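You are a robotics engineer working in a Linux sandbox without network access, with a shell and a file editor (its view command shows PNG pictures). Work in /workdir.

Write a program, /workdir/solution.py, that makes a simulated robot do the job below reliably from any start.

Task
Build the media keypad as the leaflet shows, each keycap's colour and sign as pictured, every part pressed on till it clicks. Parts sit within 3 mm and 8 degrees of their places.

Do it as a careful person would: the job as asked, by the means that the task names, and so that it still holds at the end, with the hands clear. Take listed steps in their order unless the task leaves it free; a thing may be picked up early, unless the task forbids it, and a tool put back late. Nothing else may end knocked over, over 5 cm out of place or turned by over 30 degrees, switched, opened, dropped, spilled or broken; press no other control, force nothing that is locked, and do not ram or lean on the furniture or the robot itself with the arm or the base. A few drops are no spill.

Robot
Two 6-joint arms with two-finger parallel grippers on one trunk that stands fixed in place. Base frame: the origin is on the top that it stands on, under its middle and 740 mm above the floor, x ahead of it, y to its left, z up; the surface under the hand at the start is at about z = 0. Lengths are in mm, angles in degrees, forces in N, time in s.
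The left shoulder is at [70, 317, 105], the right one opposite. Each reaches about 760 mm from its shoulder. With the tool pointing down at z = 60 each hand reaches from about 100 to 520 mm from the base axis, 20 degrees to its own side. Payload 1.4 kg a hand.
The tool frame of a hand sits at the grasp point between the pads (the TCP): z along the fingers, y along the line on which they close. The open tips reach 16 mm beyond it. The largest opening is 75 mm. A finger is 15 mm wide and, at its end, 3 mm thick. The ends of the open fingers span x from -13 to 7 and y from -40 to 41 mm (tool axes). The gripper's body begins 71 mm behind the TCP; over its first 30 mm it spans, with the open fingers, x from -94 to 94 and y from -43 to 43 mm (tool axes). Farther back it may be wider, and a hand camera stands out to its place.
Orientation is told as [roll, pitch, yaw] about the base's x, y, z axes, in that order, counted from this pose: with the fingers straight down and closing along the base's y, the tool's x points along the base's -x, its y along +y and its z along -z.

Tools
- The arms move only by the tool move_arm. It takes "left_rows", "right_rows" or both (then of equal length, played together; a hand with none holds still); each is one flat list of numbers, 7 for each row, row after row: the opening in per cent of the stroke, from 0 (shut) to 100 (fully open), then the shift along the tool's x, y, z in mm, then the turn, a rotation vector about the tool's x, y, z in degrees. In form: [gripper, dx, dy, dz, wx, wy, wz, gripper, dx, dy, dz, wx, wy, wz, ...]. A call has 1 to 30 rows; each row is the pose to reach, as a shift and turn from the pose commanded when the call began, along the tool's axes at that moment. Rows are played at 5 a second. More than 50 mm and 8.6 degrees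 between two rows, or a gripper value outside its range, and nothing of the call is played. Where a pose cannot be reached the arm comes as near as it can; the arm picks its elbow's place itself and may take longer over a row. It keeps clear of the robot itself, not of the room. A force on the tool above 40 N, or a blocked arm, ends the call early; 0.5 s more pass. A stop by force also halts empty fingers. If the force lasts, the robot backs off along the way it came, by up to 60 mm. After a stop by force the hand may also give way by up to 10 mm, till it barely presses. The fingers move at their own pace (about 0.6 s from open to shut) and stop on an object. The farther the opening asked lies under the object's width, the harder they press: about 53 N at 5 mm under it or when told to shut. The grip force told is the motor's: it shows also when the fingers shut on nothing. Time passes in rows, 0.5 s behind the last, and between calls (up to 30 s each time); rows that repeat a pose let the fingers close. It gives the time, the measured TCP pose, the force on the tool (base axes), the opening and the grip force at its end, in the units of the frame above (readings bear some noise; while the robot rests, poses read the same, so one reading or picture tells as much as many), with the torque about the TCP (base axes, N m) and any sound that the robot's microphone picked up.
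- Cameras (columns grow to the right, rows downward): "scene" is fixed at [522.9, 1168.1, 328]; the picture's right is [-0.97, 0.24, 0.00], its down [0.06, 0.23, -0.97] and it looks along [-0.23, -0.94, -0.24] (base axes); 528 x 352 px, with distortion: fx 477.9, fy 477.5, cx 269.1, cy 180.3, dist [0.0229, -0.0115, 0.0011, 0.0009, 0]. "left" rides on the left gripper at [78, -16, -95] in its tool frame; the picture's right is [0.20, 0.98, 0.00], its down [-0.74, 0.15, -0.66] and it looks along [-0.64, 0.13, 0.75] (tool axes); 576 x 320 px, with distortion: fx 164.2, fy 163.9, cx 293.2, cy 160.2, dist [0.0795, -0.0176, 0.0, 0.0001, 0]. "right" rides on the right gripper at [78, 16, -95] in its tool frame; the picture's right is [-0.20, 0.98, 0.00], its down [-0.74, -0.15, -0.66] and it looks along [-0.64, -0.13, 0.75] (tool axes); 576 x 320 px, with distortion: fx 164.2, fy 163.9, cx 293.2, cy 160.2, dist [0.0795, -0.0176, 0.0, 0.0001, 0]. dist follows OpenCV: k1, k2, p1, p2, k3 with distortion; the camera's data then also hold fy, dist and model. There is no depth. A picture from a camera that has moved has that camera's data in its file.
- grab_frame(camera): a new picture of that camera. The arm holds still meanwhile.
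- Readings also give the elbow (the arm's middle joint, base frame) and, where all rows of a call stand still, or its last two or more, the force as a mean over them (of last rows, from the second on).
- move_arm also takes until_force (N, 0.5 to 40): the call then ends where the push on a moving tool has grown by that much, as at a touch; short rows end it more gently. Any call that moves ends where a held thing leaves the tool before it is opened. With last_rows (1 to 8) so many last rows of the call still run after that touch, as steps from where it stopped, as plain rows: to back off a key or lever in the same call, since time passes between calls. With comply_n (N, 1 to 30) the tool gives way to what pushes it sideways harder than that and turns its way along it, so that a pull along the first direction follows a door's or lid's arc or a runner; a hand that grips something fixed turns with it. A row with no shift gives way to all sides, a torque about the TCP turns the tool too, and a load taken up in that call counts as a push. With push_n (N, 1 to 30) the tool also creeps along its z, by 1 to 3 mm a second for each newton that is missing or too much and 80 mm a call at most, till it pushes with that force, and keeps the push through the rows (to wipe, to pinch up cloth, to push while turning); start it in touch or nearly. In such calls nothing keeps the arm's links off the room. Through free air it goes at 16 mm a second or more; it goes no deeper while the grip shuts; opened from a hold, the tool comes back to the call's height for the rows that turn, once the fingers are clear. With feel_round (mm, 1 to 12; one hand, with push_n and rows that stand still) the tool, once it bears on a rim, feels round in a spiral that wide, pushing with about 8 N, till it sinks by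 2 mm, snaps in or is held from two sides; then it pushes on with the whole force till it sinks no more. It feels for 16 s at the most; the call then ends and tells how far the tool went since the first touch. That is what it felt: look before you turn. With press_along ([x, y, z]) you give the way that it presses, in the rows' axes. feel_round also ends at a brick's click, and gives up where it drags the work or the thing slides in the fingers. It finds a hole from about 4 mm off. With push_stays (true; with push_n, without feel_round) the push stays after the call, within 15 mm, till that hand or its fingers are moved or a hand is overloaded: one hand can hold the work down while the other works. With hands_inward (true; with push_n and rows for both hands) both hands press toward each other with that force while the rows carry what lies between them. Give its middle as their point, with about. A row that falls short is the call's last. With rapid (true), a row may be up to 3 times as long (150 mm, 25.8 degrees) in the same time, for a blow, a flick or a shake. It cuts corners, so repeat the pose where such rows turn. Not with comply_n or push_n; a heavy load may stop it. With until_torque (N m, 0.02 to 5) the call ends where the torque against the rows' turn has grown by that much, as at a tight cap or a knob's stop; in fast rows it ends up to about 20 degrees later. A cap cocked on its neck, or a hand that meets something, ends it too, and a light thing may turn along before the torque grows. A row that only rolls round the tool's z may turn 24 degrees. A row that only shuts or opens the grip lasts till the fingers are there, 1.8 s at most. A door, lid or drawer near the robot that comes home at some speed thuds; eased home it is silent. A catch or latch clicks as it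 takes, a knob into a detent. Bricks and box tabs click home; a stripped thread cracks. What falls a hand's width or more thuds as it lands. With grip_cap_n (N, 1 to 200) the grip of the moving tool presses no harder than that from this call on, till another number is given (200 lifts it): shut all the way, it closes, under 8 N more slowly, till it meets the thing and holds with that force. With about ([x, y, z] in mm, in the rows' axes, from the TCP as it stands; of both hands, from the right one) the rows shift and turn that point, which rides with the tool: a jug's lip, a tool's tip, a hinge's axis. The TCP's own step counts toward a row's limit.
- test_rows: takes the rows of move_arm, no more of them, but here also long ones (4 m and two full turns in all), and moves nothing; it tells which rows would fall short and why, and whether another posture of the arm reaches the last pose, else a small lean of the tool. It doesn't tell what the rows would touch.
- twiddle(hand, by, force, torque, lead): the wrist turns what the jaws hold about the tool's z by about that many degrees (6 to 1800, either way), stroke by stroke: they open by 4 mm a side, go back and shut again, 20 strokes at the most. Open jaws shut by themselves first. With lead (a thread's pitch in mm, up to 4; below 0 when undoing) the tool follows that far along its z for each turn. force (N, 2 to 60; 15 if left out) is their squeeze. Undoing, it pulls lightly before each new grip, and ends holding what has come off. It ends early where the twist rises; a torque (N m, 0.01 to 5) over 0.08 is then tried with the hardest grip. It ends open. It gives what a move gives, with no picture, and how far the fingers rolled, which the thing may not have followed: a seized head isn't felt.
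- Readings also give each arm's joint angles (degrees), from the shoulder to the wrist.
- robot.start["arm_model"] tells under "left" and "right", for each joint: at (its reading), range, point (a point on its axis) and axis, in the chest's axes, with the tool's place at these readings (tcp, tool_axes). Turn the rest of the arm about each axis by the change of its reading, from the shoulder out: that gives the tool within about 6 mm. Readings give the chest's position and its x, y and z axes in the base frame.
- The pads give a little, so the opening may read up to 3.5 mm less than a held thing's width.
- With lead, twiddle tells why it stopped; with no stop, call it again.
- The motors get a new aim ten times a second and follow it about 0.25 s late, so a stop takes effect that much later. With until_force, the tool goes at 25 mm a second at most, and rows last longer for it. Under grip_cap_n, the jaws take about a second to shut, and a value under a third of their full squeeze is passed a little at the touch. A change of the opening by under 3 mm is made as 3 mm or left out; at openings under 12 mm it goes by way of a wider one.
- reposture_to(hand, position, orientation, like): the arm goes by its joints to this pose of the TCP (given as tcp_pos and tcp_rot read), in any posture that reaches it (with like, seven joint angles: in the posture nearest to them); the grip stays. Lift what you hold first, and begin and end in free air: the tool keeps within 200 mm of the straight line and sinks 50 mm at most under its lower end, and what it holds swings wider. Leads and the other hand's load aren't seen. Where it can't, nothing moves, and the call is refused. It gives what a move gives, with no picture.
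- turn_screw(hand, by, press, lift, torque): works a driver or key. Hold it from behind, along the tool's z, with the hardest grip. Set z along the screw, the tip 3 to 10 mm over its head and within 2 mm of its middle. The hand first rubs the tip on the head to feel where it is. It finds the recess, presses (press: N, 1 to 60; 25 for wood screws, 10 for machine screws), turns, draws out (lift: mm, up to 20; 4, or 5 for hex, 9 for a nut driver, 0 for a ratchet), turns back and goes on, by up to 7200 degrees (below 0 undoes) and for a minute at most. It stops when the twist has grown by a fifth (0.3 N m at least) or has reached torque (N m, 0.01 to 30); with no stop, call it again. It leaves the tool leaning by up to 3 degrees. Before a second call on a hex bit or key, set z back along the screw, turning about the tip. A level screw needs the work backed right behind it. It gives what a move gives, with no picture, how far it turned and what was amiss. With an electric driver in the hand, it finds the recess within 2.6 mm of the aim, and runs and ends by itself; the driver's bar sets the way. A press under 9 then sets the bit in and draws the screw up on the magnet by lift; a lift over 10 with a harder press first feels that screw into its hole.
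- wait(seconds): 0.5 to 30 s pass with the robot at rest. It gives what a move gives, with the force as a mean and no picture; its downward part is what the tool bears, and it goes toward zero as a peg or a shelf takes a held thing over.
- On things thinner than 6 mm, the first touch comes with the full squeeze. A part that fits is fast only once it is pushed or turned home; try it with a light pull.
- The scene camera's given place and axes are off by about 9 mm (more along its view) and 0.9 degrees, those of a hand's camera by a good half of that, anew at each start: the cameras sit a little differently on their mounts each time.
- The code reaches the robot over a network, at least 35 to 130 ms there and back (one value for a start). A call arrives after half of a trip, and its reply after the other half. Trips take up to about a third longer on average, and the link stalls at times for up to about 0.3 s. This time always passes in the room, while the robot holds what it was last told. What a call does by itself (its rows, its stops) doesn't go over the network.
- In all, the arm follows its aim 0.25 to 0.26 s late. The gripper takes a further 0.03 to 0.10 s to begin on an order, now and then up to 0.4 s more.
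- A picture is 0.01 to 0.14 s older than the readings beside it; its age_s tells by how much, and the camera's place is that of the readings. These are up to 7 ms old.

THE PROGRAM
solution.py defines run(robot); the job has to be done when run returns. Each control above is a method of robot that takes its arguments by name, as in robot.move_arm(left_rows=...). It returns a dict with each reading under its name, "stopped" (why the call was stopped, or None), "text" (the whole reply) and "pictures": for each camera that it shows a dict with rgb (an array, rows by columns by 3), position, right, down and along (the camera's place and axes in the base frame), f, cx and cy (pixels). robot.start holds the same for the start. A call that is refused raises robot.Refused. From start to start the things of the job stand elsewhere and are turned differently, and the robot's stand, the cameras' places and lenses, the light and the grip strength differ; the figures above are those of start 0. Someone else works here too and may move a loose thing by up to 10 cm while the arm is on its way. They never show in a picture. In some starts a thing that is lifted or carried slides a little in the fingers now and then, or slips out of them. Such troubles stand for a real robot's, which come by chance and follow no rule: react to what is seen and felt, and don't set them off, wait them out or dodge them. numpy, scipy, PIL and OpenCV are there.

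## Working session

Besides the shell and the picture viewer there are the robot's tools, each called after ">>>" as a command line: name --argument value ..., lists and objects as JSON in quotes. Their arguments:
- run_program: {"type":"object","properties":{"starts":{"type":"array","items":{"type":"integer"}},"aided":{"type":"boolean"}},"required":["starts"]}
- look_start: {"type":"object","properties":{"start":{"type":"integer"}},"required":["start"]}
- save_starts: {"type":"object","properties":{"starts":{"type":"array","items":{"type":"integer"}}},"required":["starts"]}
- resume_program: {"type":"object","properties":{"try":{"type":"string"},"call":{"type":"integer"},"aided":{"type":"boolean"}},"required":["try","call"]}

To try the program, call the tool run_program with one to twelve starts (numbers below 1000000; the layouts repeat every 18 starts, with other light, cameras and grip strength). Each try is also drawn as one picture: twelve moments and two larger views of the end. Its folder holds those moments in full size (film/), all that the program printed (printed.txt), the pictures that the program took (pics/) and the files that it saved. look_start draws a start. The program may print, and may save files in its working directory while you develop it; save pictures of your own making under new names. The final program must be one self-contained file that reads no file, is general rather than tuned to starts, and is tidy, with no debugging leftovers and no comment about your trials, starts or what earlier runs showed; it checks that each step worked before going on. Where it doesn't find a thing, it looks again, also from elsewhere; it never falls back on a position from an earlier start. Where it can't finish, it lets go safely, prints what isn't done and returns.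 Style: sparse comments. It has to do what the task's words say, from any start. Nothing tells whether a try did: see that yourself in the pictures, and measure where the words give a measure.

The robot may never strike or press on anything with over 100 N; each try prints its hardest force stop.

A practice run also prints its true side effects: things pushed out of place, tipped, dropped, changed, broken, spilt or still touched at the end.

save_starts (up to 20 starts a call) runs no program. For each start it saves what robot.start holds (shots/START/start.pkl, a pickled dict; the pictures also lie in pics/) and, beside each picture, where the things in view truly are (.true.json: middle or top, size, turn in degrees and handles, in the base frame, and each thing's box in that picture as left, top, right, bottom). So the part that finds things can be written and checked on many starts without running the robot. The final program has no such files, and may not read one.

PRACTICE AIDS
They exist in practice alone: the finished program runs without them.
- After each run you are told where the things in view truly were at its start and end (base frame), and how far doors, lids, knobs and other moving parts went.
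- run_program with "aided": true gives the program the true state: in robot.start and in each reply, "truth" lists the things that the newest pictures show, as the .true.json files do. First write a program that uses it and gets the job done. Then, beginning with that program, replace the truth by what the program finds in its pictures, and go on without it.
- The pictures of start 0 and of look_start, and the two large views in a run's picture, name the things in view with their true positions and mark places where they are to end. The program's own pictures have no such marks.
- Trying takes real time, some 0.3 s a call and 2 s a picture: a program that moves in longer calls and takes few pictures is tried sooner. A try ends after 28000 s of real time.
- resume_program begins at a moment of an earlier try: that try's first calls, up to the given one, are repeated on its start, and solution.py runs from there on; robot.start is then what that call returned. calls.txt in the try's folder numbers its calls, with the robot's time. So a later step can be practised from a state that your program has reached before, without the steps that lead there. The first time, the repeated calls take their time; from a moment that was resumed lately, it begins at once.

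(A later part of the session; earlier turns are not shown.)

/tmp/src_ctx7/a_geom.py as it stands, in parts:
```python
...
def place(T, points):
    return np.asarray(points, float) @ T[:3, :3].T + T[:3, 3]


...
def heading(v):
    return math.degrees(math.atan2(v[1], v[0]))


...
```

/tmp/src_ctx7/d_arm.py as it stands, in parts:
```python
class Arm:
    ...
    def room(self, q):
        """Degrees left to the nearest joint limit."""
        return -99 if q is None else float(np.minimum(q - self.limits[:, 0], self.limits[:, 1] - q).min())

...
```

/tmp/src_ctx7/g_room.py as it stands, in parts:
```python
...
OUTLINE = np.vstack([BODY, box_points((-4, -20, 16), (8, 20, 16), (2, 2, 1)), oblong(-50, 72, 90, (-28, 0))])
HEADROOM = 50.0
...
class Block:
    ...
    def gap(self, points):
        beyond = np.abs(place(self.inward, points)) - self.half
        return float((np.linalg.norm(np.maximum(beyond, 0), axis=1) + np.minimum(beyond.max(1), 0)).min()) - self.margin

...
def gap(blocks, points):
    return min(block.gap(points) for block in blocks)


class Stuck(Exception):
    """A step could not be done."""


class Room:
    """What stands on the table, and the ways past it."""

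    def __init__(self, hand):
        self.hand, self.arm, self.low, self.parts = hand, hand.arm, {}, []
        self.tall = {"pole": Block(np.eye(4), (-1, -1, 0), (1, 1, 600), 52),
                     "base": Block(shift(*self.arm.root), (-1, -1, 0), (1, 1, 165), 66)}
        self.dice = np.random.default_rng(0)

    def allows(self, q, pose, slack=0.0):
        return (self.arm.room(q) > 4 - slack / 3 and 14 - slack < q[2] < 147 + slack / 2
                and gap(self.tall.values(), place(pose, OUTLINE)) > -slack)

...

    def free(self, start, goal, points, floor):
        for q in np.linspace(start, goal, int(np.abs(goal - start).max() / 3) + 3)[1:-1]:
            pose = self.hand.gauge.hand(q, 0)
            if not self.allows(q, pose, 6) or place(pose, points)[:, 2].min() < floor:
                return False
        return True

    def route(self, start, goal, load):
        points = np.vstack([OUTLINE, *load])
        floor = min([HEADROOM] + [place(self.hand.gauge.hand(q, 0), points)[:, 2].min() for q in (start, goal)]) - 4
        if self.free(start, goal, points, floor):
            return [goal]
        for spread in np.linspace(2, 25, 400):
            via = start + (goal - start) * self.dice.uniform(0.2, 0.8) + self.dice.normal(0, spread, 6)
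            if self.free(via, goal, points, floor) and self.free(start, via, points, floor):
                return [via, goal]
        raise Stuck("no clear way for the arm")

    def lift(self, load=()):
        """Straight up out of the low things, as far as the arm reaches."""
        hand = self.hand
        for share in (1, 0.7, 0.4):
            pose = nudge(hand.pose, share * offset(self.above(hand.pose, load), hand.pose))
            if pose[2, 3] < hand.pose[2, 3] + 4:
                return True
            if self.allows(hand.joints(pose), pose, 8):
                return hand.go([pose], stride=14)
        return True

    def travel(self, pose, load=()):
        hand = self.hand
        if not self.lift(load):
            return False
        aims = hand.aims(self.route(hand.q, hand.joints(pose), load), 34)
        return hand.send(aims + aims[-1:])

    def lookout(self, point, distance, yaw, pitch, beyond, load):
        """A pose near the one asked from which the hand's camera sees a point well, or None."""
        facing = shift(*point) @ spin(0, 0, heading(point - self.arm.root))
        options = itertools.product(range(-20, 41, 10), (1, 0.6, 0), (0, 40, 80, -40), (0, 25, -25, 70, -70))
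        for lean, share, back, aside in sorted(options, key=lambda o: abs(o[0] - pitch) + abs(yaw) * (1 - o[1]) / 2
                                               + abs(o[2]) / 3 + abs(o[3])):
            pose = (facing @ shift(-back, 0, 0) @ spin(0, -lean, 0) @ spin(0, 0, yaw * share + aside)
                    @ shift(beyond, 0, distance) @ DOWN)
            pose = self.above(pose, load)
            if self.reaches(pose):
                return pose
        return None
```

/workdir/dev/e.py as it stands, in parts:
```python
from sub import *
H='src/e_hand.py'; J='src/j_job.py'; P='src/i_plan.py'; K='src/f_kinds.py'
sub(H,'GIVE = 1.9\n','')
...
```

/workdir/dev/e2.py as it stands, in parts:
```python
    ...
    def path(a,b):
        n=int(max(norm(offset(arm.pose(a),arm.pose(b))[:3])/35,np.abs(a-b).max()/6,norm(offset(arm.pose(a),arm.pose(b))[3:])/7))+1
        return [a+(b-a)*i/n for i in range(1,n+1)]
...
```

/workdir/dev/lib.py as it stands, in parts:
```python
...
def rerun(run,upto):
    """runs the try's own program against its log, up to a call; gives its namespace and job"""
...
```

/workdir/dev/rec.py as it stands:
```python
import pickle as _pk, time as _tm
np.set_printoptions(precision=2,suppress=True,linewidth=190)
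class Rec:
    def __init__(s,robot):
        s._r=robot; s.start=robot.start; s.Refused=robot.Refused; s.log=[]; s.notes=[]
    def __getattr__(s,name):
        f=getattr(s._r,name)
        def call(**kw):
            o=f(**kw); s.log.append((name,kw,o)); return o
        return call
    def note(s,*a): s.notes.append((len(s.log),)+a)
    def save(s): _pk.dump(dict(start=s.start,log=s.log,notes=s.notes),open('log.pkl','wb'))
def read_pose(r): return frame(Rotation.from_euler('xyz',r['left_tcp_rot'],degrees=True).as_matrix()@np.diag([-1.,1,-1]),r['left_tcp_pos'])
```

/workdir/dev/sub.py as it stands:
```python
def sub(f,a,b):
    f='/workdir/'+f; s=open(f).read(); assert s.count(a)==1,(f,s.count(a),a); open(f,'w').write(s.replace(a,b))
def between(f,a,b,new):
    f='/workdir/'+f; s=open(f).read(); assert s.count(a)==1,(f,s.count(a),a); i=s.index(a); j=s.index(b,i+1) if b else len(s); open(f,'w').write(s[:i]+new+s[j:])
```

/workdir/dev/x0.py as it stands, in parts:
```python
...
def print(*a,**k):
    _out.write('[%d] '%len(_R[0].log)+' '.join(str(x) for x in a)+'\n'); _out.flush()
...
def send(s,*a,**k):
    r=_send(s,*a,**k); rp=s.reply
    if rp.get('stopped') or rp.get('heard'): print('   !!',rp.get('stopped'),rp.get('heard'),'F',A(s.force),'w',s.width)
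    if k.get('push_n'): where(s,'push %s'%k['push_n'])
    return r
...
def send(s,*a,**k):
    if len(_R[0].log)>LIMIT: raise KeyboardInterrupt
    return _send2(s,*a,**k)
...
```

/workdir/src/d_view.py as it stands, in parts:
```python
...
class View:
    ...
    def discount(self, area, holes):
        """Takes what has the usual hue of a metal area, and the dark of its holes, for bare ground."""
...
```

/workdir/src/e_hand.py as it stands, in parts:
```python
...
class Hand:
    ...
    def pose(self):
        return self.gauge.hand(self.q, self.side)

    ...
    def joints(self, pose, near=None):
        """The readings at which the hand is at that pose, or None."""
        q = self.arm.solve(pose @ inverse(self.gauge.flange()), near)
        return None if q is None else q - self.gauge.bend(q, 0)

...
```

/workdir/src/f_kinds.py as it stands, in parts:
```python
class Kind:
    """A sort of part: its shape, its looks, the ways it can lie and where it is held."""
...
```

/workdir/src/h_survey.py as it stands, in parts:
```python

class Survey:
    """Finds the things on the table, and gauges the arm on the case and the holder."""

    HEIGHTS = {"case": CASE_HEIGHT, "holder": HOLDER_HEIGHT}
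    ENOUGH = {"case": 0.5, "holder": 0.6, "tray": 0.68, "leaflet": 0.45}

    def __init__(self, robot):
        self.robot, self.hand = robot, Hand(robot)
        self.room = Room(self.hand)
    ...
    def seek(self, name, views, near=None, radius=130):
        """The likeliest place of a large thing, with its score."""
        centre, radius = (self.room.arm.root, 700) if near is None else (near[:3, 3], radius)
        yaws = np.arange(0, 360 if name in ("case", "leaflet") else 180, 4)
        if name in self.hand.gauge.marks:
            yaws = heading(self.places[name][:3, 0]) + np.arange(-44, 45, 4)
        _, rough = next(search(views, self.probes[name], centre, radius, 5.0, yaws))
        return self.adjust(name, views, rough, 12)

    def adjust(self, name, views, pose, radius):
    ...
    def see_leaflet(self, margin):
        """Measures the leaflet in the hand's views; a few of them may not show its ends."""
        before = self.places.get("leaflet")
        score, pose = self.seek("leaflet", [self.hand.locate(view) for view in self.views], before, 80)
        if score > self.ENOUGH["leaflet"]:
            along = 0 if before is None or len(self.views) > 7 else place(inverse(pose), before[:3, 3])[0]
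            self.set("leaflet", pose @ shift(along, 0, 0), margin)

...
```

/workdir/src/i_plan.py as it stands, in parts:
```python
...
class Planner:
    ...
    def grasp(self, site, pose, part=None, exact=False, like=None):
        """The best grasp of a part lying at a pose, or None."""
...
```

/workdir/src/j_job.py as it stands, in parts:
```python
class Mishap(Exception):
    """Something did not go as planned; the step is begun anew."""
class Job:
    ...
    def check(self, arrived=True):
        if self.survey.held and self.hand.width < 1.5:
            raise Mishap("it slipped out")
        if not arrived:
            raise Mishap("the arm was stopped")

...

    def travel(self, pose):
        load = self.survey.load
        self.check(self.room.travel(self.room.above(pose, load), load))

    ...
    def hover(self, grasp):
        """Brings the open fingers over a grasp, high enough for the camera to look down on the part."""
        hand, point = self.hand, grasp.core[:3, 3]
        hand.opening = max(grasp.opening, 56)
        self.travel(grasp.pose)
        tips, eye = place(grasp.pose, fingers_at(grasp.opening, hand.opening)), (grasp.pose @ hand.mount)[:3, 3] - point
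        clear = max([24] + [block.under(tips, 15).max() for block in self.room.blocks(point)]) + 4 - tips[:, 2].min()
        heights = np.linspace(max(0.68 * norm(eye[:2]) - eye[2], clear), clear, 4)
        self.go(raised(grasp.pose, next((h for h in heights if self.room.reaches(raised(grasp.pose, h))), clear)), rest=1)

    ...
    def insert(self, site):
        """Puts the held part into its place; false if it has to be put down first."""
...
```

>>> run_program --starts '[145,146,148,151]' --aided true

```text
start 145: the program ran to its end; ended at 973 s after 617 calls; force stops 0; side effects: none; picture: runs/029_start145/film.png
truly, at the start (base frame, mm): keypad case middle [388.0, 297.0, 14.0], turned 105.0 degrees; key switch middle [597.0, 411.0, 8.0], turned 98.0 degrees; key switch middle [552.0, 433.0, 8.0], turned -30.0 degrees; key switch middle [582.0, 460.0, 8.0], turned 105.0 degrees; key switch middle [558.0, 572.0, 14.0], turned -144.0 degrees; key switch middle [501.0, 374.0, 8.0], turned -177.0 degrees; key switch middle [480.0, 515.0, 14.0], turned -144.0 degrees; blue keycap middle [192.0, 200.0, 9.0], turned -119.0 degrees; green keycap middle [257.0, 219.0, 9.0], turned -119.0 degrees; purple keycap middle [169.0, 158.0, 9.0], turned -119.0 degrees; yellow keycap middle [211.0, 135.0, 9.0], turned -119.0 degrees; red keycap middle [215.0, 242.0, 9.0], turned -119.0 degrees; white keycap middle [234.0, 177.0, 9.0], turned -119.0 degrees; display module middle [406.0, 448.0, 10.0], turned 93.0 degrees; copper knob middle [166.0, 102.0, 12.0], turned -119.0 degrees; switch holder middle [512.0, 509.0, 6.0], turned -144.0 degrees
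truly, at the end (base frame, mm): keypad case middle [388.0, 298.0, 14.0], turned 104.0 degrees; key switch middle [412.0, 280.0, 19.0], turned 14.0 degrees; key switch middle [370.0, 289.0, 19.0], turned -76.0 degrees; key switch middle [407.0, 299.0, 19.0], turned 104.0 degrees; key switch middle [416.0, 262.0, 19.0], turned 14.0 degrees; blue keycap middle [380.0, 252.0, 28.0], turned 104.0 degrees; green keycap middle [375.0, 271.0, 28.0], turned 104.0 degrees; purple keycap middle [370.0, 289.0, 28.0], turned 104.0 degrees; yellow keycap middle [416.0, 262.0, 28.0], turned 103.0 degrees; red keycap middle [412.0, 280.0, 28.0], turned 104.0 degrees; white keycap middle [407.0, 299.0, 28.0], turned 104.0 degrees; display module middle [359.0, 330.0, 19.0], turned 104.0 degrees; copper knob middle [398.0, 340.0, 25.0], turned -165.0 degrees; switch holder middle [518.0, 511.0, 6.0], turned -145.0 degrees; keypad leaflet middle [527.0, 92.0, 133.0], turned -121.0 degrees; keycap tray middle [202.0, 167.0, 5.0], turned -119.0 degrees

start 146: the program ran to its end; ended at 951 s after 641 calls; force stops 0; side effects: none; picture: runs/029_start146/film.png
truly, at the start (base frame, mm): keypad case middle [306.0, 279.0, 14.0], turned -62.0 degrees; key switch middle [593.0, 529.0, 10.0], turned 90.0 degrees; key switch middle [552.0, 367.0, 8.0], turned -100.0 degrees; key switch middle [646.0, 482.0, 8.0], turned 175.0 degrees; key switch middle [522.0, 588.0, 8.0], turned -16.0 degrees; key switch middle [466.0, 549.0, 8.0], turned -47.0 degrees; key switch middle [377.0, 445.0, 8.0], turned 166.0 degrees; green keycap middle [228.0, 176.0, 9.0], turned -139.0 degrees; red keycap middle [196.0, 212.0, 9.0], turned -139.0 degrees; white keycap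 middle [191.0, 144.0, 9.0], turned -139.0 degrees; display module middle [425.0, 495.0, 6.0], turned 136.0 degrees; copper knob middle [102.0, 98.0, 12.0], turned -139.0 degrees; switch holder middle [495.0, 467.0, 6.0], turned -135.0 degrees; keypad leaflet middle [458.0, 100.0, 133.0], turned -126.0 degrees; keycap tray middle [158.0, 147.0, 5.0], turned -139.0 degrees
truly, at the end (base frame, mm): keypad case middle [305.0, 279.0, 14.0], turned -62.0 degrees; key switch middle [278.0, 291.0, 19.0], turned 28.0 degrees; key switch middle [320.0, 291.0, 19.0], turned 118.0 degrees; key switch middle [287.0, 274.0, 19.0], turned 118.0 degrees; key switch middle [269.0, 307.0, 19.0], turned -62.0 degrees; key switch middle [311.0, 308.0, 19.0], turned -152.0 degrees; key switch middle [303.0, 325.0, 19.0], turned 117.0 degrees; blue keycap middle [303.0, 325.0, 28.0], turned -63.0 degrees; green keycap middle [311.0, 308.0, 28.0], turned -62.0 degrees; purple keycap middle [320.0, 291.0, 28.0], turned -62.0 degrees; yellow keycap middle [269.0, 307.0, 28.0], turned -62.0 degrees; red keycap middle [278.0, 291.0, 28.0], turned -63.0 degrees; white keycap middle [287.0, 274.0, 28.0], turned -62.0 degrees; display module middle [341.0, 255.0, 20.0], turned -62.0 degrees; copper knob middle [305.0, 236.0, 25.0], turned -152.0 degrees; keycap tray middle [158.0, 146.0, 5.0], turned -139.0 degrees
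truly, parts that move: white kit box right side turns from 90 (shut) to 0 (open) degrees: 0 at the start, 0 to 0 on the way, 0 at the end

start 148: the program ran to its end; ended at 993 s after 648 calls; force stops 0; side effects: none; picture: runs/029_start148/film.png
truly, at the start (base frame, mm): keypad case middle [433.0, 318.0, 14.0], turned -57.0 degrees; key switch middle [658.0, 478.0, 8.0], turned -139.0 degrees; key switch middle [640.0, 510.0, 8.0], turned -58.0 degrees; key switch middle [609.0, 444.0, 8.0], turned -111.0 degrees; key switch middle [564.0, 588.0, 14.0], turned -134.0 degrees; key switch middle [482.0, 390.0, 8.0], turned 12.0 degrees; key switch middle [548.0, 425.0, 8.0], turned -75.0 degrees; blue keycap middle [211.0, 234.0, 9.0], turned -129.0 degrees; green keycap middle [278.0, 241.0, 9.0], turned -129.0 degrees; purple keycap middle [181.0, 197.0, 9.0], turned -129.0 degrees; yellow keycap middle [218.0, 166.0, 9.0], turned -129.0 degrees; red keycap middle [241.0, 271.0, 9.0], turned -129.0 degrees; white keycap middle [248.0, 203.0, 9.0], turned -129.0 degrees; display module middle [429.0, 501.0, 10.0], turned -72.0 degrees; copper knob middle [167.0, 143.0, 12.0], turned -129.0 degrees; keycap tray middle [214.0, 200.0, 5.0], turned -129.0 degrees
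truly, at the end (base frame, mm): keypad case middle [434.0, 319.0, 14.0], turned -57.0 degrees; key switch middle [448.0, 332.0, 19.0], turned 123.0 degrees; key switch middle [416.0, 311.0, 19.0], turned -147.0 degrees; key switch middle [395.0, 343.0, 19.0], turned 124.0 degrees; key switch middle [406.0, 327.0, 19.0], turned 34.0 degrees; key switch middle [427.0, 364.0, 19.0], turned 33.0 degrees; key switch middle [437.0, 348.0, 19.0], turned -147.0 degrees; blue keycap middle [427.0, 364.0, 28.0], turned -58.0 degrees; green keycap middle [437.0, 348.0, 28.0], turned -57.0 degrees; purple keycap middle [448.0, 332.0, 28.0], turned -56.0 degrees; yellow keycap middle [395.0, 343.0, 28.0], turned -57.0 degrees; red keycap middle [406.0, 327.0, 28.0], turned -57.0 degrees; white keycap middle [416.0, 311.0, 28.0], turned -57.0 degrees; display module middle [472.0, 298.0, 20.0], turned -54.0 degrees; copper knob middle [438.0, 276.0, 25.0], turned -33.0 degrees; keypad leaflet middle [552.0, 135.0, 133.0], turned -137.0 degrees

start 151: the program ran to its end; ended at 8 s after 3 calls; force stops 0; side effects: none; picture: runs/029_start151/film.png
truly, at the start (base frame, mm): keypad case middle [315.0, 311.0, 14.0], turned 165.0 degrees; key switch middle [569.0, 380.0, 8.0], turned 13.0 degrees; key switch middle [524.0, 406.0, 8.0], turned -82.0 degrees; key switch middle [589.0, 439.0, 8.0], turned 79.0 degrees; key switch middle [530.0, 536.0, 14.0], turned -135.0 degrees; key switch middle [558.0, 572.0, 8.0], turned 30.0 degrees; key switch middle [516.0, 594.0, 8.0], turned 93.0 degrees; blue keycap middle [175.0, 174.0, 9.0], turned -147.0 degrees; green keycap middle [241.0, 159.0, 9.0], turned -147.0 degrees; purple keycap middle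 [135.0, 147.0, 9.0], turned -147.0 degrees; yellow keycap middle [161.0, 107.0, 9.0], turned -147.0 degrees; red keycap middle [215.0, 200.0, 9.0], turned -147.0 degrees; white keycap middle [201.0, 133.0, 9.0], turned -147.0 degrees; display module middle [381.0, 437.0, 10.0], turned 178.0 degrees; copper knob middle [106.0, 100.0, 12.0], turned -147.0 degrees; switch holder middle [495.0, 467.0, 6.0], turned -135.0 degrees
truly, at the end (base frame, mm): keypad case middle [315.0, 311.0, 14.0], turned 165.0 degrees; key switch middle [569.0, 380.0, 8.0], turned 13.0 degrees; key switch middle [524.0, 406.0, 8.0], turned -82.0 degrees; key switch middle [589.0, 439.0, 8.0], turned 79.0 degrees; key switch middle [530.0, 536.0, 14.0], turned -135.0 degrees; key switch middle [558.0, 572.0, 8.0], turned 30.0 degrees; key switch middle [516.0, 594.0, 8.0], turned 93.0 degrees; green keycap middle [241.0, 159.0, 9.0], turned -147.0 degrees; purple keycap middle [135.0, 147.0, 9.0], turned -147.0 degrees; red keycap middle [215.0, 200.0, 9.0], turned -147.0 degrees; white keycap middle [201.0, 133.0, 9.0], turned -147.0 degrees; display module middle [381.0, 437.0, 10.0], turned 178.0 degrees; switch holder middle [495.0, 467.0, 6.0], turned -135.0 degrees; keycap tray middle [168.0, 140.0, 5.0], turned -147.0 degrees; keypad leaflet middle [469.0, 94.0, 133.0], turned -149.0 degrees
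```

```bash
cd /workdir; cat runs/029_start151/out.txt | tail -12 | cut -c1-200; cat > dev/ins.py <<'E'
import sys,glob,re
for d in sorted(glob.glob('/workdir/runs/%s_*'%sys.argv[1])):
    s=d[-3:]+':'
    for l in open(d+'/out.txt'):
        m=re.match(r'\[(\d+)\] (.*)',l)
        if not m: continue
        c,t=m.group(1),m.group(2).strip()
        if t.startswith('=='): s+=' |'+(t.split()[2] if 'switch' in t else t[3:5])
        elif t.startswith('touch off'): s+=' t'+(t.split()[-1][:-1] if 'True' in t else 'FAIL')
        elif t.startswith('offer'): s+=' '+('*' if 'snap' in t else t.split()[1])
        elif t.startswith('press'): s+='*' if 'snap' in t else ' p'+t.split()[1]
        elif t.startswith('put down'): s+=' v'
        elif 'trying again' in t: s+=' !%s@%s'%(t.split(': ')[1].split(';')[0].split()[-1],c)
        elif t.startswith('SIGN'): s+=' SIGN'
        elif t.startswith('!!') and 'None' not in t.split()[1]: s+=' STOP@'+c
        elif t.startswith(('Stopped','Not fit','The key','LIMIT','Trace')): s+=' '+t[:40]
    print(s[:int(sys.argv[2]) if len(sys.argv)>2 else 420])
E
python dev/ins.py 029
```

```text
[2] found case [322 318 169]
[2] agreed 1 of 1 ['[5 5]']
[2] Stopped: no clear way for the arm.
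[3] Not fitted: switch 1, switch 2, switch 3, switch 4, switch 5, switch 6, blue keycap, green keycap, purple keycap, yellow keycap, red keycap, white keycap, display, knob
145: |1 t-0.5 0.9* |2 v t-2.2 0.9* |3 t0.4 5.6 5.9 0.8* |4 t-0.8 1.1* |5 v t-0.8 1.6* |6 v t-2.7 5.7 0.4* |bl * |gr * |pu * |ye * |re * |wh * |di v t-0.1 * |kn * The keypad is built.
146: |1 t-0.1 1.5* |2 v t-0.9 6.1 1.4* |3 v t-0.5 1.1* |4 v t0.2 0.8* |5 v t-2.2 0.7* |6 v t-0.9 0.7* |bl * |gr * |pu * |ye * |re * |wh * |di v t-0.4 * |kn * The keypad is built.
148: |1 t-0.7 1.2* |2 v t-0.5 0.8* |3 v t-1.7 0.7* |4 v t-2.1 0.6* |5 v t-2.3 0.7* |6 v t-0.9 0.6* |bl * |gr * |pu * |ye * |re * |wh * |di t1.2 * |kn * The keypad is built.
151: Stopped: no clear way for the arm. Not fitted: switch 1, switch 2, switch 3
```

```bash
cd /workdir/dev; cat > t66.py <<'E'
from lib import *
ns,J=rerun('029_start151',2); S=J.survey; h=J.hand
print({n:(p[:2,3].round(),round(heading(p[:3,0]))) for n,p in S.places.items()}); print(h.q,h.pose[:3,3],{n:round(b.gap(place(h.pose,OUTLINE))) for n,b in J.room.tall.items()},h.arm.room(h.q))
sc,p=S.seek('leaflet',[S.scene]); print(sc,p[:2,3],heading(p[:3,0]))
E
python t66.py
```

```text
{'case': (array([298., 312.]), 167), 'holder': (array([487., 495.]), 46), 'tray': (array([156., 164.]), 34), 'leaflet': (array([442., 104.]), 136)}
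[ -8.61  -1.81 114.25  58.11  89.44   0.1 ] [297.11 334.96  85.25] {'pole': 299, 'base': 71, 'leaflet': -19} 29.89139142444452
0.7011261582374573 [461.8 124. ] -150.00000000000003
```

```bash
cd /workdir/dev; cat > /tmp/p.py <<'E'
import sys; sys.path.insert(0,'/workdir/dev')
from sub import *
f='src/h_survey.py'
sub(f,'''        if name in self.hand.gauge.marks:
            yaws = heading(self.places[name][:3, 0]) + np.arange(-44, 45, 4)
''','''        if name in self.hand.gauge.marks:
            yaws = heading(self.places[name][:3, 0]) + np.arange(-44, 45, 4)
        elif name == "leaflet" and near is not None:
            yaws = heading(near[:3, 0]) + np.arange(-8, 9, 4)
''')
sub(f,'''for view in self.views], before, 80)''','''for view in self.views], before, 60)''')
f='src/g_room.py'
between(f,'    def free(self','    def lift(','''    def route(self, start, goal, load):
        """Joint stations that lead to a goal, no lower and no nearer to tall things than its ends are; or None."""
        points, ends = np.vstack([OUTLINE, *load]), [self.hand.gauge.hand(q, 0) for q in (start, goal)]
        floor = min([HEADROOM] + [place(pose, points)[:, 2].min() for pose in ends]) - 4
        slack = 6 + max(-gap(self.tall.values(), place(ends[0], OUTLINE)), 0)

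        def free(a, b):
            poses = ((q, self.hand.gauge.hand(q, 0)) for q in np.linspace(a, b, int(np.abs(b - a).max() / 3) + 3)[1:-1])
            return all(self.allows(q, pose, slack) and place(pose, points)[:, 2].min() > floor for q, pose in poses)

        if free(start, goal):
            return [goal]
        for spread in np.linspace(2, 25, 400):
            via = start + (goal - start) * self.dice.uniform(0.2, 0.8) + self.dice.normal(0, spread, 6)
            if self.arm.room(via) > 2 and free(via, goal) and free(start, via):
                return [via, goal]
        return None

''')
between(f,'    def travel(self','    def lookout','''    def travel(self, pose, load=()):
        hand, goal = self.hand, self.hand.joints(pose)
        stations = goal is not None and self.lift(load) and self.route(hand.q, goal, load)
        if not stations:
            return False
        aims = hand.aims(stations, 34)
        return hand.send(aims + aims[-1:])

''')
between(f,'class Stuck(','class Room','')
sub('src/h_survey.py','class Survey:','''class Stuck(Exception):
    """A step could not be done."""


class Survey:''')
f='src/j_job.py'
sub(f,'''        self.travel(grasp.pose)
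''','''        self.planner.failed.append(grasp.pose)
        self.travel(grasp.pose)
        self.planner.failed.pop()
''')
sub(f,'raise Mishap("the arm was stopped")','raise Mishap("the arm did not get there")')
E
python /tmp/p.py; cd ..; dev/mk.sh f1
```

```text
(no output)
```

>>> run_program --starts '[151,147,149,150,155,157,158,160]' --aided true

```text
start 151: the program ran to its end; ended at 77 s after 47 calls; force stops 0; side effects: none; picture: runs/030_start151/film.png
truly, at the start (base frame, mm): keypad case middle [315.0, 311.0, 14.0], turned 165.0 degrees; key switch middle [569.0, 380.0, 8.0], turned 13.0 degrees; key switch middle [524.0, 406.0, 8.0], turned -82.0 degrees; key switch middle [589.0, 439.0, 8.0], turned 79.0 degrees; key switch middle [530.0, 536.0, 14.0], turned -135.0 degrees; key switch middle [558.0, 572.0, 8.0], turned 30.0 degrees; key switch middle [516.0, 594.0, 8.0], turned 93.0 degrees; blue keycap middle [175.0, 174.0, 9.0], turned -147.0 degrees; green keycap middle [241.0, 159.0, 9.0], turned -147.0 degrees; purple keycap middle [135.0, 147.0, 9.0], turned -147.0 degrees; yellow keycap middle [161.0, 107.0, 9.0], turned -147.0 degrees; red keycap middle [215.0, 200.0, 9.0], turned -147.0 degrees; white keycap middle [201.0, 133.0, 9.0], turned -147.0 degrees; display module middle [381.0, 437.0, 10.0], turned 178.0 degrees; copper knob middle [106.0, 100.0, 12.0], turned -147.0 degrees; switch holder middle [495.0, 467.0, 6.0], turned -135.0 degrees
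truly, at the end (base frame, mm): keypad case middle [315.0, 311.0, 14.0], turned 165.0 degrees; key switch middle [569.0, 380.0, 8.0], turned 13.0 degrees; key switch middle [524.0, 406.0, 8.0], turned -82.0 degrees; key switch middle [589.0, 439.0, 8.0], turned 79.0 degrees; key switch middle [530.0, 536.0, 14.0], turned -135.0 degrees; key switch middle [558.0, 572.0, 8.0], turned 30.0 degrees; key switch middle [516.0, 594.0, 8.0], turned 93.0 degrees; blue keycap middle [175.0, 174.0, 9.0], turned -147.0 degrees; green keycap middle [241.0, 159.0, 9.0], turned -147.0 degrees; purple keycap middle [135.0, 147.0, 9.0], turned -147.0 degrees; yellow keycap middle [161.0, 107.0, 9.0], turned -147.0 degrees; red keycap middle [215.0, 200.0, 9.0], turned -147.0 degrees; white keycap middle [201.0, 133.0, 9.0], turned -147.0 degrees; display module middle [381.0, 437.0, 10.0], turned 178.0 degrees; copper knob middle [106.0, 100.0, 12.0], turned -147.0 degrees; switch holder middle [495.0, 467.0, 6.0], turned -135.0 degrees

start 147: the program ran to its end; ended at 1020 s after 647 calls; force stops 0; side effects: none; picture: runs/030_start147/film.png
truly, at the start (base frame, mm): keypad case middle [367.0, 286.0, 14.0], turned 161.0 degrees; key switch middle [589.0, 421.0, 8.0], turned 160.0 degrees; key switch middle [645.0, 431.0, 8.0], turned 26.0 degrees; key switch middle [604.0, 486.0, 8.0], turned 38.0 degrees; key switch middle [411.0, 482.0, 8.0], turned 132.0 degrees; key switch middle [458.0, 525.0, 8.0], turned 112.0 degrees; key switch middle [462.0, 468.0, 14.0], turned -135.0 degrees; blue keycap middle [126.0, 191.0, 9.0], turned -130.0 degrees; green keycap middle [193.0, 198.0, 9.0], turned -130.0 degrees; purple keycap middle [95.0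, 154.0, 9.0], turned -130.0 degrees; yellow keycap middle [132.0, 124.0, 9.0], turned -130.0 degrees; red keycap middle [156.0, 228.0, 9.0], turned -130.0 degrees; white keycap middle [163.0, 161.0, 9.0], turned -130.0 degrees; display module middle [533.0, 529.0, 14.0], turned 32.0 degrees; copper knob middle [82.0, 100.0, 12.0], turned -130.0 degrees; switch holder middle [495.0, 467.0, 6.0], turned -135.0 degrees
truly, at the end (base frame, mm): keypad case middle [366.0, 288.0, 14.0], turned 158.0 degrees; key switch middle [413.0, 290.0, 19.0], turned 158.0 degrees; key switch middle [395.0, 297.0, 19.0], turned -22.0 degrees; key switch middle [377.0, 304.0, 19.0], turned -111.0 degrees; key switch middle [363.0, 269.0, 19.0], turned -23.0 degrees; blue keycap middle [398.0, 255.0, 28.0], turned 158.0 degrees; green keycap middle [381.0, 262.0, 28.0], turned 158.0 degrees; purple keycap middle [363.0, 269.0, 28.0], turned 158.0 degrees; yellow keycap middle [413.0, 290.0, 28.0], turned 158.0 degrees; red keycap middle [395.0, 297.0, 28.0], turned 158.0 degrees; white keycap middle [377.0, 304.0, 28.0], turned 157.0 degrees; display module middle [324.0, 284.0, 20.0], turned 156.0 degrees; copper knob middle [339.0, 321.0, 25.0], turned -135.0 degrees; switch holder middle [499.0, 468.0, 6.0], turned -135.0 degrees; keypad leaflet middle [488.0, 116.0, 133.0], turned -136.0 degrees; keycap tray middle [128.0, 158.0, 5.0], turned -130.0 degrees

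start 149: the program ran to its end; ended at 1069 s after 664 calls; force stops 0; side effects: none; picture: runs/030_start149/film.png
truly, at the start (base frame, mm): keypad case middle [298.0, 308.0, 14.0], turned 125.0 degrees; key switch middle [593.0, 388.0, 8.0], turned -156.0 degrees; key switch middle [541.0, 404.0, 8.0], turned 54.0 degrees; key switch middle [607.0, 448.0, 8.0], turned -172.0 degrees; key switch middle [547.0, 574.0, 14.0], turned -123.0 degrees; key switch middle [432.0, 497.0, 8.0], turned 142.0 degrees; key switch middle [480.0, 537.0, 8.0], turned -132.0 degrees; blue keycap middle [160.0, 191.0, 9.0], turned -130.0 degrees; green keycap middle [228.0, 197.0, 9.0], turned -130.0 degrees; purple keycap middle [129.0, 155.0, 9.0], turned -130.0 degrees; yellow keycap middle [165.0, 124.0, 9.0], turned -130.0 degrees; red keycap middle [191.0, 228.0, 9.0], turned -130.0 degrees; white keycap middle [197.0, 160.0, 9.0], turned -130.0 degrees; display module middle [430.0, 373.0, 6.0], turned 166.0 degrees; copper knob middle [115.0, 101.0, 12.0], turned -130.0 degrees; keypad leaflet middle [490.0, 58.0, 133.0], turned -124.0 degrees
truly, at the end (base frame, mm): keypad case middle [297.0, 308.0, 14.0], turned 126.0 degrees; key switch middle [337.0, 285.0, 19.0], turned 127.0 degrees; key switch middle [284.0, 293.0, 19.0], turned 36.0 degrees; key switch middle [326.0, 301.0, 19.0], turned 127.0 degrees; key switch middle [314.0, 316.0, 19.0], turned 126.0 degrees; blue keycap middle [306.0, 263.0, 28.0], turned 125.0 degrees; green keycap middle [295.0, 278.0, 28.0], turned 126.0 degrees; purple keycap middle [284.0, 293.0, 28.0], turned 126.0 degrees; yellow keycap middle [337.0, 285.0, 28.0], turned 126.0 degrees; red keycap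 middle [326.0, 301.0, 28.0], turned 127.0 degrees; white keycap middle [314.0, 316.0, 28.0], turned 127.0 degrees; display module middle [259.0, 326.0, 20.0], turned 124.0 degrees; copper knob middle [290.0, 350.0, 25.0], turned -103.0 degrees; keycap tray middle [163.0, 157.0, 5.0], turned -130.0 degrees; switch holder middle [530.0, 498.0, 6.0], turned -124.0 degrees; keypad leaflet middle [490.0, 58.0, 133.0], turned -124.0 degrees

start 150: the program ran to its end; ended at 1382 s after 865 calls; force stops 0; side effects: none; picture: runs/030_start150/film.png
truly, at the start (base frame, mm): keypad case middle [329.0, 291.0, 14.0], turned 2.0 degrees; key switch middle [567.0, 394.0, 8.0], turned 135.0 degrees; key switch middle [612.0, 485.0, 8.0], turned -89.0 degrees; key switch middle [557.0, 431.0, 8.0], turned -12.0 degrees; key switch middle [394.0, 401.0, 8.0], turned -92.0 degrees; key switch middle [445.0, 515.0, 8.0], turned -132.0 degrees; key switch middle [462.0, 468.0, 14.0], turned -135.0 degrees; blue keycap middle [153.0, 188.0, 9.0], turned -145.0 degrees; green keycap middle [220.0, 176.0, 9.0], turned -145.0 degrees; purple keycap middle [114.0, 160.0, 9.0], turned -145.0 degrees; yellow keycap middle [141.0, 121.0, 9.0], turned -145.0 degrees; red keycap middle [192.0, 216.0, 9.0], turned -145.0 degrees; white keycap middle [181.0, 149.0, 9.0], turned -145.0 degrees; display module middle [510.0, 589.0, 10.0], turned 55.0 degrees; copper knob middle [87.0, 112.0, 12.0], turned -145.0 degrees; keypad leaflet middle [458.0, 34.0, 133.0], turned -142.0 degrees
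truly, at the end (base frame, mm): keypad case middle [329.0, 291.0, 14.0], turned 2.0 degrees; key switch middle [324.0, 310.0, 19.0], turned 92.0 degrees; blue keycap middle [286.0, 308.0, 28.0], turned 1.0 degrees; green keycap middle [305.0, 309.0, 28.0], turned 2.0 degrees; purple keycap middle [324.0, 310.0, 28.0], turned 2.0 degrees; yellow keycap middle [288.0, 270.0, 28.0], turned 2.0 degrees; red keycap middle [307.0, 271.0, 28.0], turned 2.0 degrees; white keycap middle [326.0, 272.0, 28.0], turned 1.0 degrees; display module middle [296.0, 489.0, 10.0], turned -140.0 degrees; switch holder middle [495.0, 467.0, 6.0], turned -135.0 degrees; keypad leaflet middle [458.0, 34.0, 133.0], turned -142.0 degrees; keycap tray middle [147.0, 154.0, 5.0], turned -145.0 degrees

start 155: the program ran to its end; ended at 1016 s after 670 calls; force stops 0; side effects: none; picture: runs/030_start155/film.png
truly, at the start (base frame, mm): keypad case middle [386.0, 308.0, 14.0], turned -94.0 degrees; key switch middle [639.0, 525.0, 8.0], turned 156.0 degrees; key switch middle [620.0, 458.0, 8.0], turned -77.0 degrees; key switch middle [577.0, 414.0, 8.0], turned 1.0 degrees; key switch middle [517.0, 585.0, 8.0], turned 158.0 degrees; key switch middle [447.0, 515.0, 8.0], turned 81.0 degrees; key switch middle [467.0, 403.0, 8.0], turned -44.0 degrees; blue keycap middle [184.0, 231.0, 9.0], turned -131.0 degrees; green keycap middle [252.0, 235.0, 9.0], turned -131.0 degrees; purple keycap middle [153.0, 194.0, 9.0], turned -131.0 degrees; yellow keycap middle [189.0, 163.0, 9.0], turned -131.0 degrees; red keycap middle [216.0, 267.0, 9.0], turned -131.0 degrees; white keycap middle [220.0, 199.0, 9.0], turned -131.0 degrees; display module middle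 [402.0, 456.0, 6.0], turned -60.0 degrees; copper knob middle [138.0, 141.0, 12.0], turned -131.0 degrees; switch holder middle [530.0, 502.0, 6.0], turned -135.0 degrees
truly, at the end (base frame, mm): keypad case middle [462.0, 250.0, 14.0], turned -108.0 degrees; key switch middle [451.0, 278.0, 19.0], turned -107.0 degrees; key switch middle [457.0, 296.0, 19.0], turned -108.0 degrees; key switch middle [445.0, 260.0, 19.0], turned 72.0 degrees; key switch middle [481.0, 248.0, 19.0], turned -108.0 degrees; key switch middle [487.0, 266.0, 19.0], turned 72.0 degrees; key switch middle [493.0, 284.0, 19.0], turned -18.0 degrees; blue keycap middle [493.0, 284.0, 28.0], turned -109.0 degrees; green keycap middle [487.0, 266.0, 28.0], turned -108.0 degrees; purple keycap middle [481.0, 248.0, 28.0], turned -108.0 degrees; yellow keycap middle [457.0, 296.0, 28.0], turned -108.0 degrees; red keycap middle [451.0, 278.0, 28.0], turned -108.0 degrees; white keycap middle [445.0, 260.0, 28.0], turned -108.0 degrees; display module middle [469.0, 207.0, 20.0], turned -107.0 degrees; copper knob middle [431.0, 220.0, 25.0], turned 5.0 degrees; keypad leaflet middle [525.0, 40.0, 133.0], turned -137.0 degrees

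start 157: the program ran to its end; ended at 1896 s after 1021 calls; force stops 0; side effects: none; picture: runs/030_start157/film.png
truly, at the start (base frame, mm): keypad case middle [292.0, 302.0, 14.0], turned -24.0 degrees; key switch middle [618.0, 446.0, 8.0], turned 127.0 degrees; key switch middle [517.0, 391.0, 8.0], turned 48.0 degrees; key switch middle [641.0, 473.0, 8.0], turned -106.0 degrees; key switch middle [471.0, 355.0, 8.0], turned -159.0 degrees; key switch middle [566.0, 557.0, 8.0], turned 73.0 degrees; key switch middle [509.0, 574.0, 8.0], turned -163.0 degrees; blue keycap middle [137.0, 195.0, 9.0], turned -136.0 degrees; green keycap middle [205.0, 194.0, 9.0], turned -136.0 degrees; purple keycap middle [103.0, 162.0, 9.0], turned -136.0 degrees; yellow keycap middle [136.0, 127.0, 9.0], turned -136.0 degrees; red keycap middle [172.0, 229.0, 9.0], turned -136.0 degrees; white keycap middle [171.0, 161.0, 9.0], turned -136.0 degrees; display module middle [420.0, 370.0, 6.0], turned -120.0 degrees; copper knob middle [84.0, 110.0, 12.0], turned -136.0 degrees; switch holder middle [495.0, 467.0, 6.0], turned -135.0 degrees
truly, at the end (base frame, mm): keypad case middle [292.0, 302.0, 14.0], turned -24.0 degrees; key switch middle [263.0, 294.0, 19.0], turned 156.0 degrees; key switch middle [279.0, 329.0, 19.0], turned 66.0 degrees; key switch middle [281.0, 286.0, 19.0], turned -24.0 degrees; key switch middle [261.0, 336.0, 19.0], turned -114.0 degrees; key switch middle [246.0, 302.0, 19.0], turned -24.0 degrees; key switch middle [296.0, 321.0, 19.0], turned -114.0 degrees; blue keycap middle [314.0, 463.0, 5.0], turned -151.0 degrees; green keycap middle [204.0, 195.0, 9.0], turned -136.0 degrees; purple keycap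 middle [102.0, 163.0, 9.0], turned -136.0 degrees; yellow keycap middle [135.0, 129.0, 9.0], turned -136.0 degrees; red keycap middle [171.0, 230.0, 9.0], turned -136.0 degrees; white keycap middle [170.0, 162.0, 9.0], turned -136.0 degrees; display module middle [420.0, 370.0, 6.0], turned -120.0 degrees; copper knob middle [83.0, 111.0, 12.0], turned -136.0 degrees; switch holder middle [495.0, 467.0, 6.0], turned -135.0 degrees

start 158: the program ran to its end; ended at 1076 s after 437 calls; force stops 0; side effects: none; picture: runs/030_start158/film.png
truly, at the start (base frame, mm): keypad case middle [341.0, 358.0, 14.0], turned -37.0 degrees; key switch middle [644.0, 429.0, 8.0], turned 112.0 degrees; key switch middle [605.0, 461.0, 8.0], turned 2.0 degrees; key switch middle [532.0, 470.0, 14.0], turned -135.0 degrees; key switch middle [461.0, 518.0, 8.0], turned 39.0 degrees; key switch middle [498.0, 561.0, 8.0], turned -95.0 degrees; key switch middle [511.0, 388.0, 8.0], turned 44.0 degrees; blue keycap middle [172.0, 225.0, 9.0], turned -132.0 degrees; green keycap middle [240.0, 228.0, 9.0], turned -132.0 degrees; purple keycap middle [140.0, 189.0, 9.0], turned -132.0 degrees; yellow keycap middle [176.0, 157.0, 9.0], turned -132.0 degrees; red keycap middle [205.0, 260.0, 9.0], turned -132.0 degrees; white keycap middle [208.0, 192.0, 9.0], turned -132.0 degrees; display module middle [568.0, 634.0, 6.0], turned 131.0 degrees; copper knob middle [124.0, 136.0, 12.0], turned -132.0 degrees; keycap tray middle [174.0, 191.0, 5.0], turned -132.0 degrees
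truly, at the end (base frame, mm): keypad case middle [340.0, 357.0, 14.0], turned -36.0 degrees; key switch middle [326.0, 344.0, 19.0], turned 54.0 degrees; key switch middle [311.0, 356.0, 19.0], turned -36.0 degrees; key switch middle [349.0, 375.0, 19.0], turned 54.0 degrees; key switch middle [318.0, 398.0, 19.0], turned -126.0 degrees; key switch middle [295.0, 367.0, 19.0], turned -126.0 degrees; key switch middle [333.0, 386.0, 19.0], turned 54.0 degrees; blue keycap middle [318.0, 397.0, 30.0], turned -39.0 degrees; green keycap middle [240.0, 228.0, 9.0], turned -132.0 degrees; purple keycap middle [140.0, 189.0, 9.0], turned -132.0 degrees; yellow keycap middle [176.0, 157.0, 9.0], turned -132.0 degrees; red keycap middle [205.0, 260.0, 9.0], turned -132.0 degrees; white keycap middle [208.0, 192.0, 9.0], turned -132.0 degrees; display module middle [568.0, 634.0, 6.0], turned 131.0 degrees; copper knob middle [124.0, 136.0, 12.0], turned -132.0 degrees; switch holder middle [531.0, 501.0, 6.0], turned -135.0 degrees

start 160: the program ran to its end; ended at 1020 s after 668 calls; force stops 0; side effects: none; picture: runs/030_start160/film.png
truly, at the start (base frame, mm): keypad case middle [304.0, 298.0, 14.0], turned 39.0 degrees; key switch middle [595.0, 423.0, 8.0], turned -90.0 degrees; key switch middle [589.0, 593.0, 8.0], turned -112.0 degrees; key switch middle [559.0, 385.0, 8.0], turned 58.0 degrees; key switch middle [389.0, 412.0, 8.0], turned -88.0 degrees; key switch middle [417.0, 382.0, 8.0], turned 146.0 degrees; key switch middle [481.0, 356.0, 8.0], turned -151.0 degrees; blue keycap middle [149.0, 196.0, 9.0], turned -131.0 degrees; green keycap middle [217.0, 201.0, 9.0], turned -131.0 degrees; purple keycap middle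 [117.0, 160.0, 9.0], turned -131.0 degrees; yellow keycap middle [153.0, 129.0, 9.0], turned -131.0 degrees; red keycap middle [181.0, 232.0, 9.0], turned -131.0 degrees; white keycap middle [185.0, 165.0, 9.0], turned -131.0 degrees; display module middle [444.0, 416.0, 14.0], turned -135.0 degrees; copper knob middle [102.0, 107.0, 12.0], turned -131.0 degrees; switch holder middle [495.0, 467.0, 6.0], turned -135.0 degrees
truly, at the end (base frame, mm): keypad case middle [304.0, 298.0, 14.0], turned 39.0 degrees; key switch middle [283.0, 256.0, 19.0], turned -51.0 degrees; key switch middle [313.0, 280.0, 19.0], turned -51.0 degrees; key switch middle [289.0, 310.0, 19.0], turned 39.0 degrees; key switch middle [298.0, 268.0, 19.0], turned -51.0 degrees; blue keycap middle [259.0, 286.0, 28.0], turned 40.0 degrees; green keycap middle [274.0, 298.0, 28.0], turned 39.0 degrees; purple keycap middle [289.0, 310.0, 28.0], turned 39.0 degrees; yellow keycap middle [283.0, 256.0, 28.0], turned 39.0 degrees; red keycap middle [298.0, 268.0, 28.0], turned 40.0 degrees; white keycap middle [313.0, 280.0, 28.0], turned 39.0 degrees; display module middle [320.0, 337.0, 19.0], turned 39.0 degrees; copper knob middle [346.0, 306.0, 25.0], turned -42.0 degrees; switch holder middle [495.0, 467.0, 6.0], turned -135.0 degrees; keycap tray middle [151.0, 163.0, 5.0], turned -131.0 degrees; keypad leaflet middle [479.0, -12.0, 133.0], turned -134.0 degrees
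```

```bash
cd /workdir; python dev/ins.py 030
```

```text
147: |1 t-1.1 0.7* |2 t-0.4 0.6* |3 t-0.4 0.9* |4 v t-1.8 0.7* |5 v t-0.8 0.9* |6 t1.0 * |bl v * |gr * |pu v * |ye * |re v * |wh * |di v t-0.3 * |kn * The keypad is built.
149: |1 v !way@55 v !way@59 v t-0.2 1.1* |2 t-0.3 1.8* |3 t-0.0 2.6* |4 v t-1.1 0.8* |5 v t-0.7 1.3* |6 !was@331 v t0.4 0.2* |bl * |gr v * |pu * |ye * |re * |wh * |di t0.8 * |kn !something@629 * The keypad is built.
150: |1 t0.0 1.1* |2 t-0.2 0.7* |3 v t-0.8 1.5* |4 t-0.2 0.9* |5 v t-0.7 0.9* |6 v t-1.3 0.5* |bl v * |gr * |pu * |ye * |re * |wh * |di v v v v v v v v v v v v v !something@834 !was@845 v Stopped: the display could not be fitted Not fitted: display, knob
151: Stopped: the holder is not to be seen. Not fitted: switch 1, switch 2, switch 3
155: |1 t-1.7 0.9* |2 t-3.6 2.0* |3 v t-2.6 1.3* |4 v t-1.3 0.5* |5 v t-3.3 2.6* |6 v t-1.8 1.4* |bl v * |gr * |pu v * |ye * |re * |wh * |di t-0.1 * |kn * The keypad is built.
157: |1 t-1.2 1.7* |2 STOP@79 !out@79 v v t-1.3 1.1* |3 t0.7 5.3 5.3 5.6 3.8 5.3 5.2 5.4 1.6* |4 v t-1.0 0.5* |5 STOP@344 !out@344 v v t-1.8 1.0* |6 v t-1.4 0.7* |bl v 0.3 pFalse !heard@563 v !was@600 !was@635 !was@670 !was@705 !was@740 !was@775 !was@811 !was@846 !was@881 !was@916 !was@951 !was@986 !was@1021 Stopped: the blue keycap could not be fi Not fitted: blue keycap, green keycap, p
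158: |1 t-1.1 1.0* |2 t-1.0 0.9* |3 t-0.4 0.6* |4 v t-1.8 0.5* |5 v t-1.6 1.3* |6 v t-1.0 0.9* |bl 2.3 pTrue !heard@369 !it@380 !it@384 !it@388 !it@392 !it@396 !it@400 !it@404 !it@408 !it@412 !it@416 !it@420 !it@424 !it@428 !it@432 !it@436 Stopped: the blue keycap could not be fi Not fitted: blue keycap, green keycap, p
160: |1 v t-0.5 0.6* |2 t0.4 0.9* |3 v t-0.3 0.8* |4 v t0.2 1.0* |5 t-0.1 0.7* |6 v t-1.3 1.2* |bl * |gr * |pu * |ye * |re * |wh * |di !was@562 t-0.7 6.6 6.5 6.3 6.4 * |kn * The keypad is built.
```

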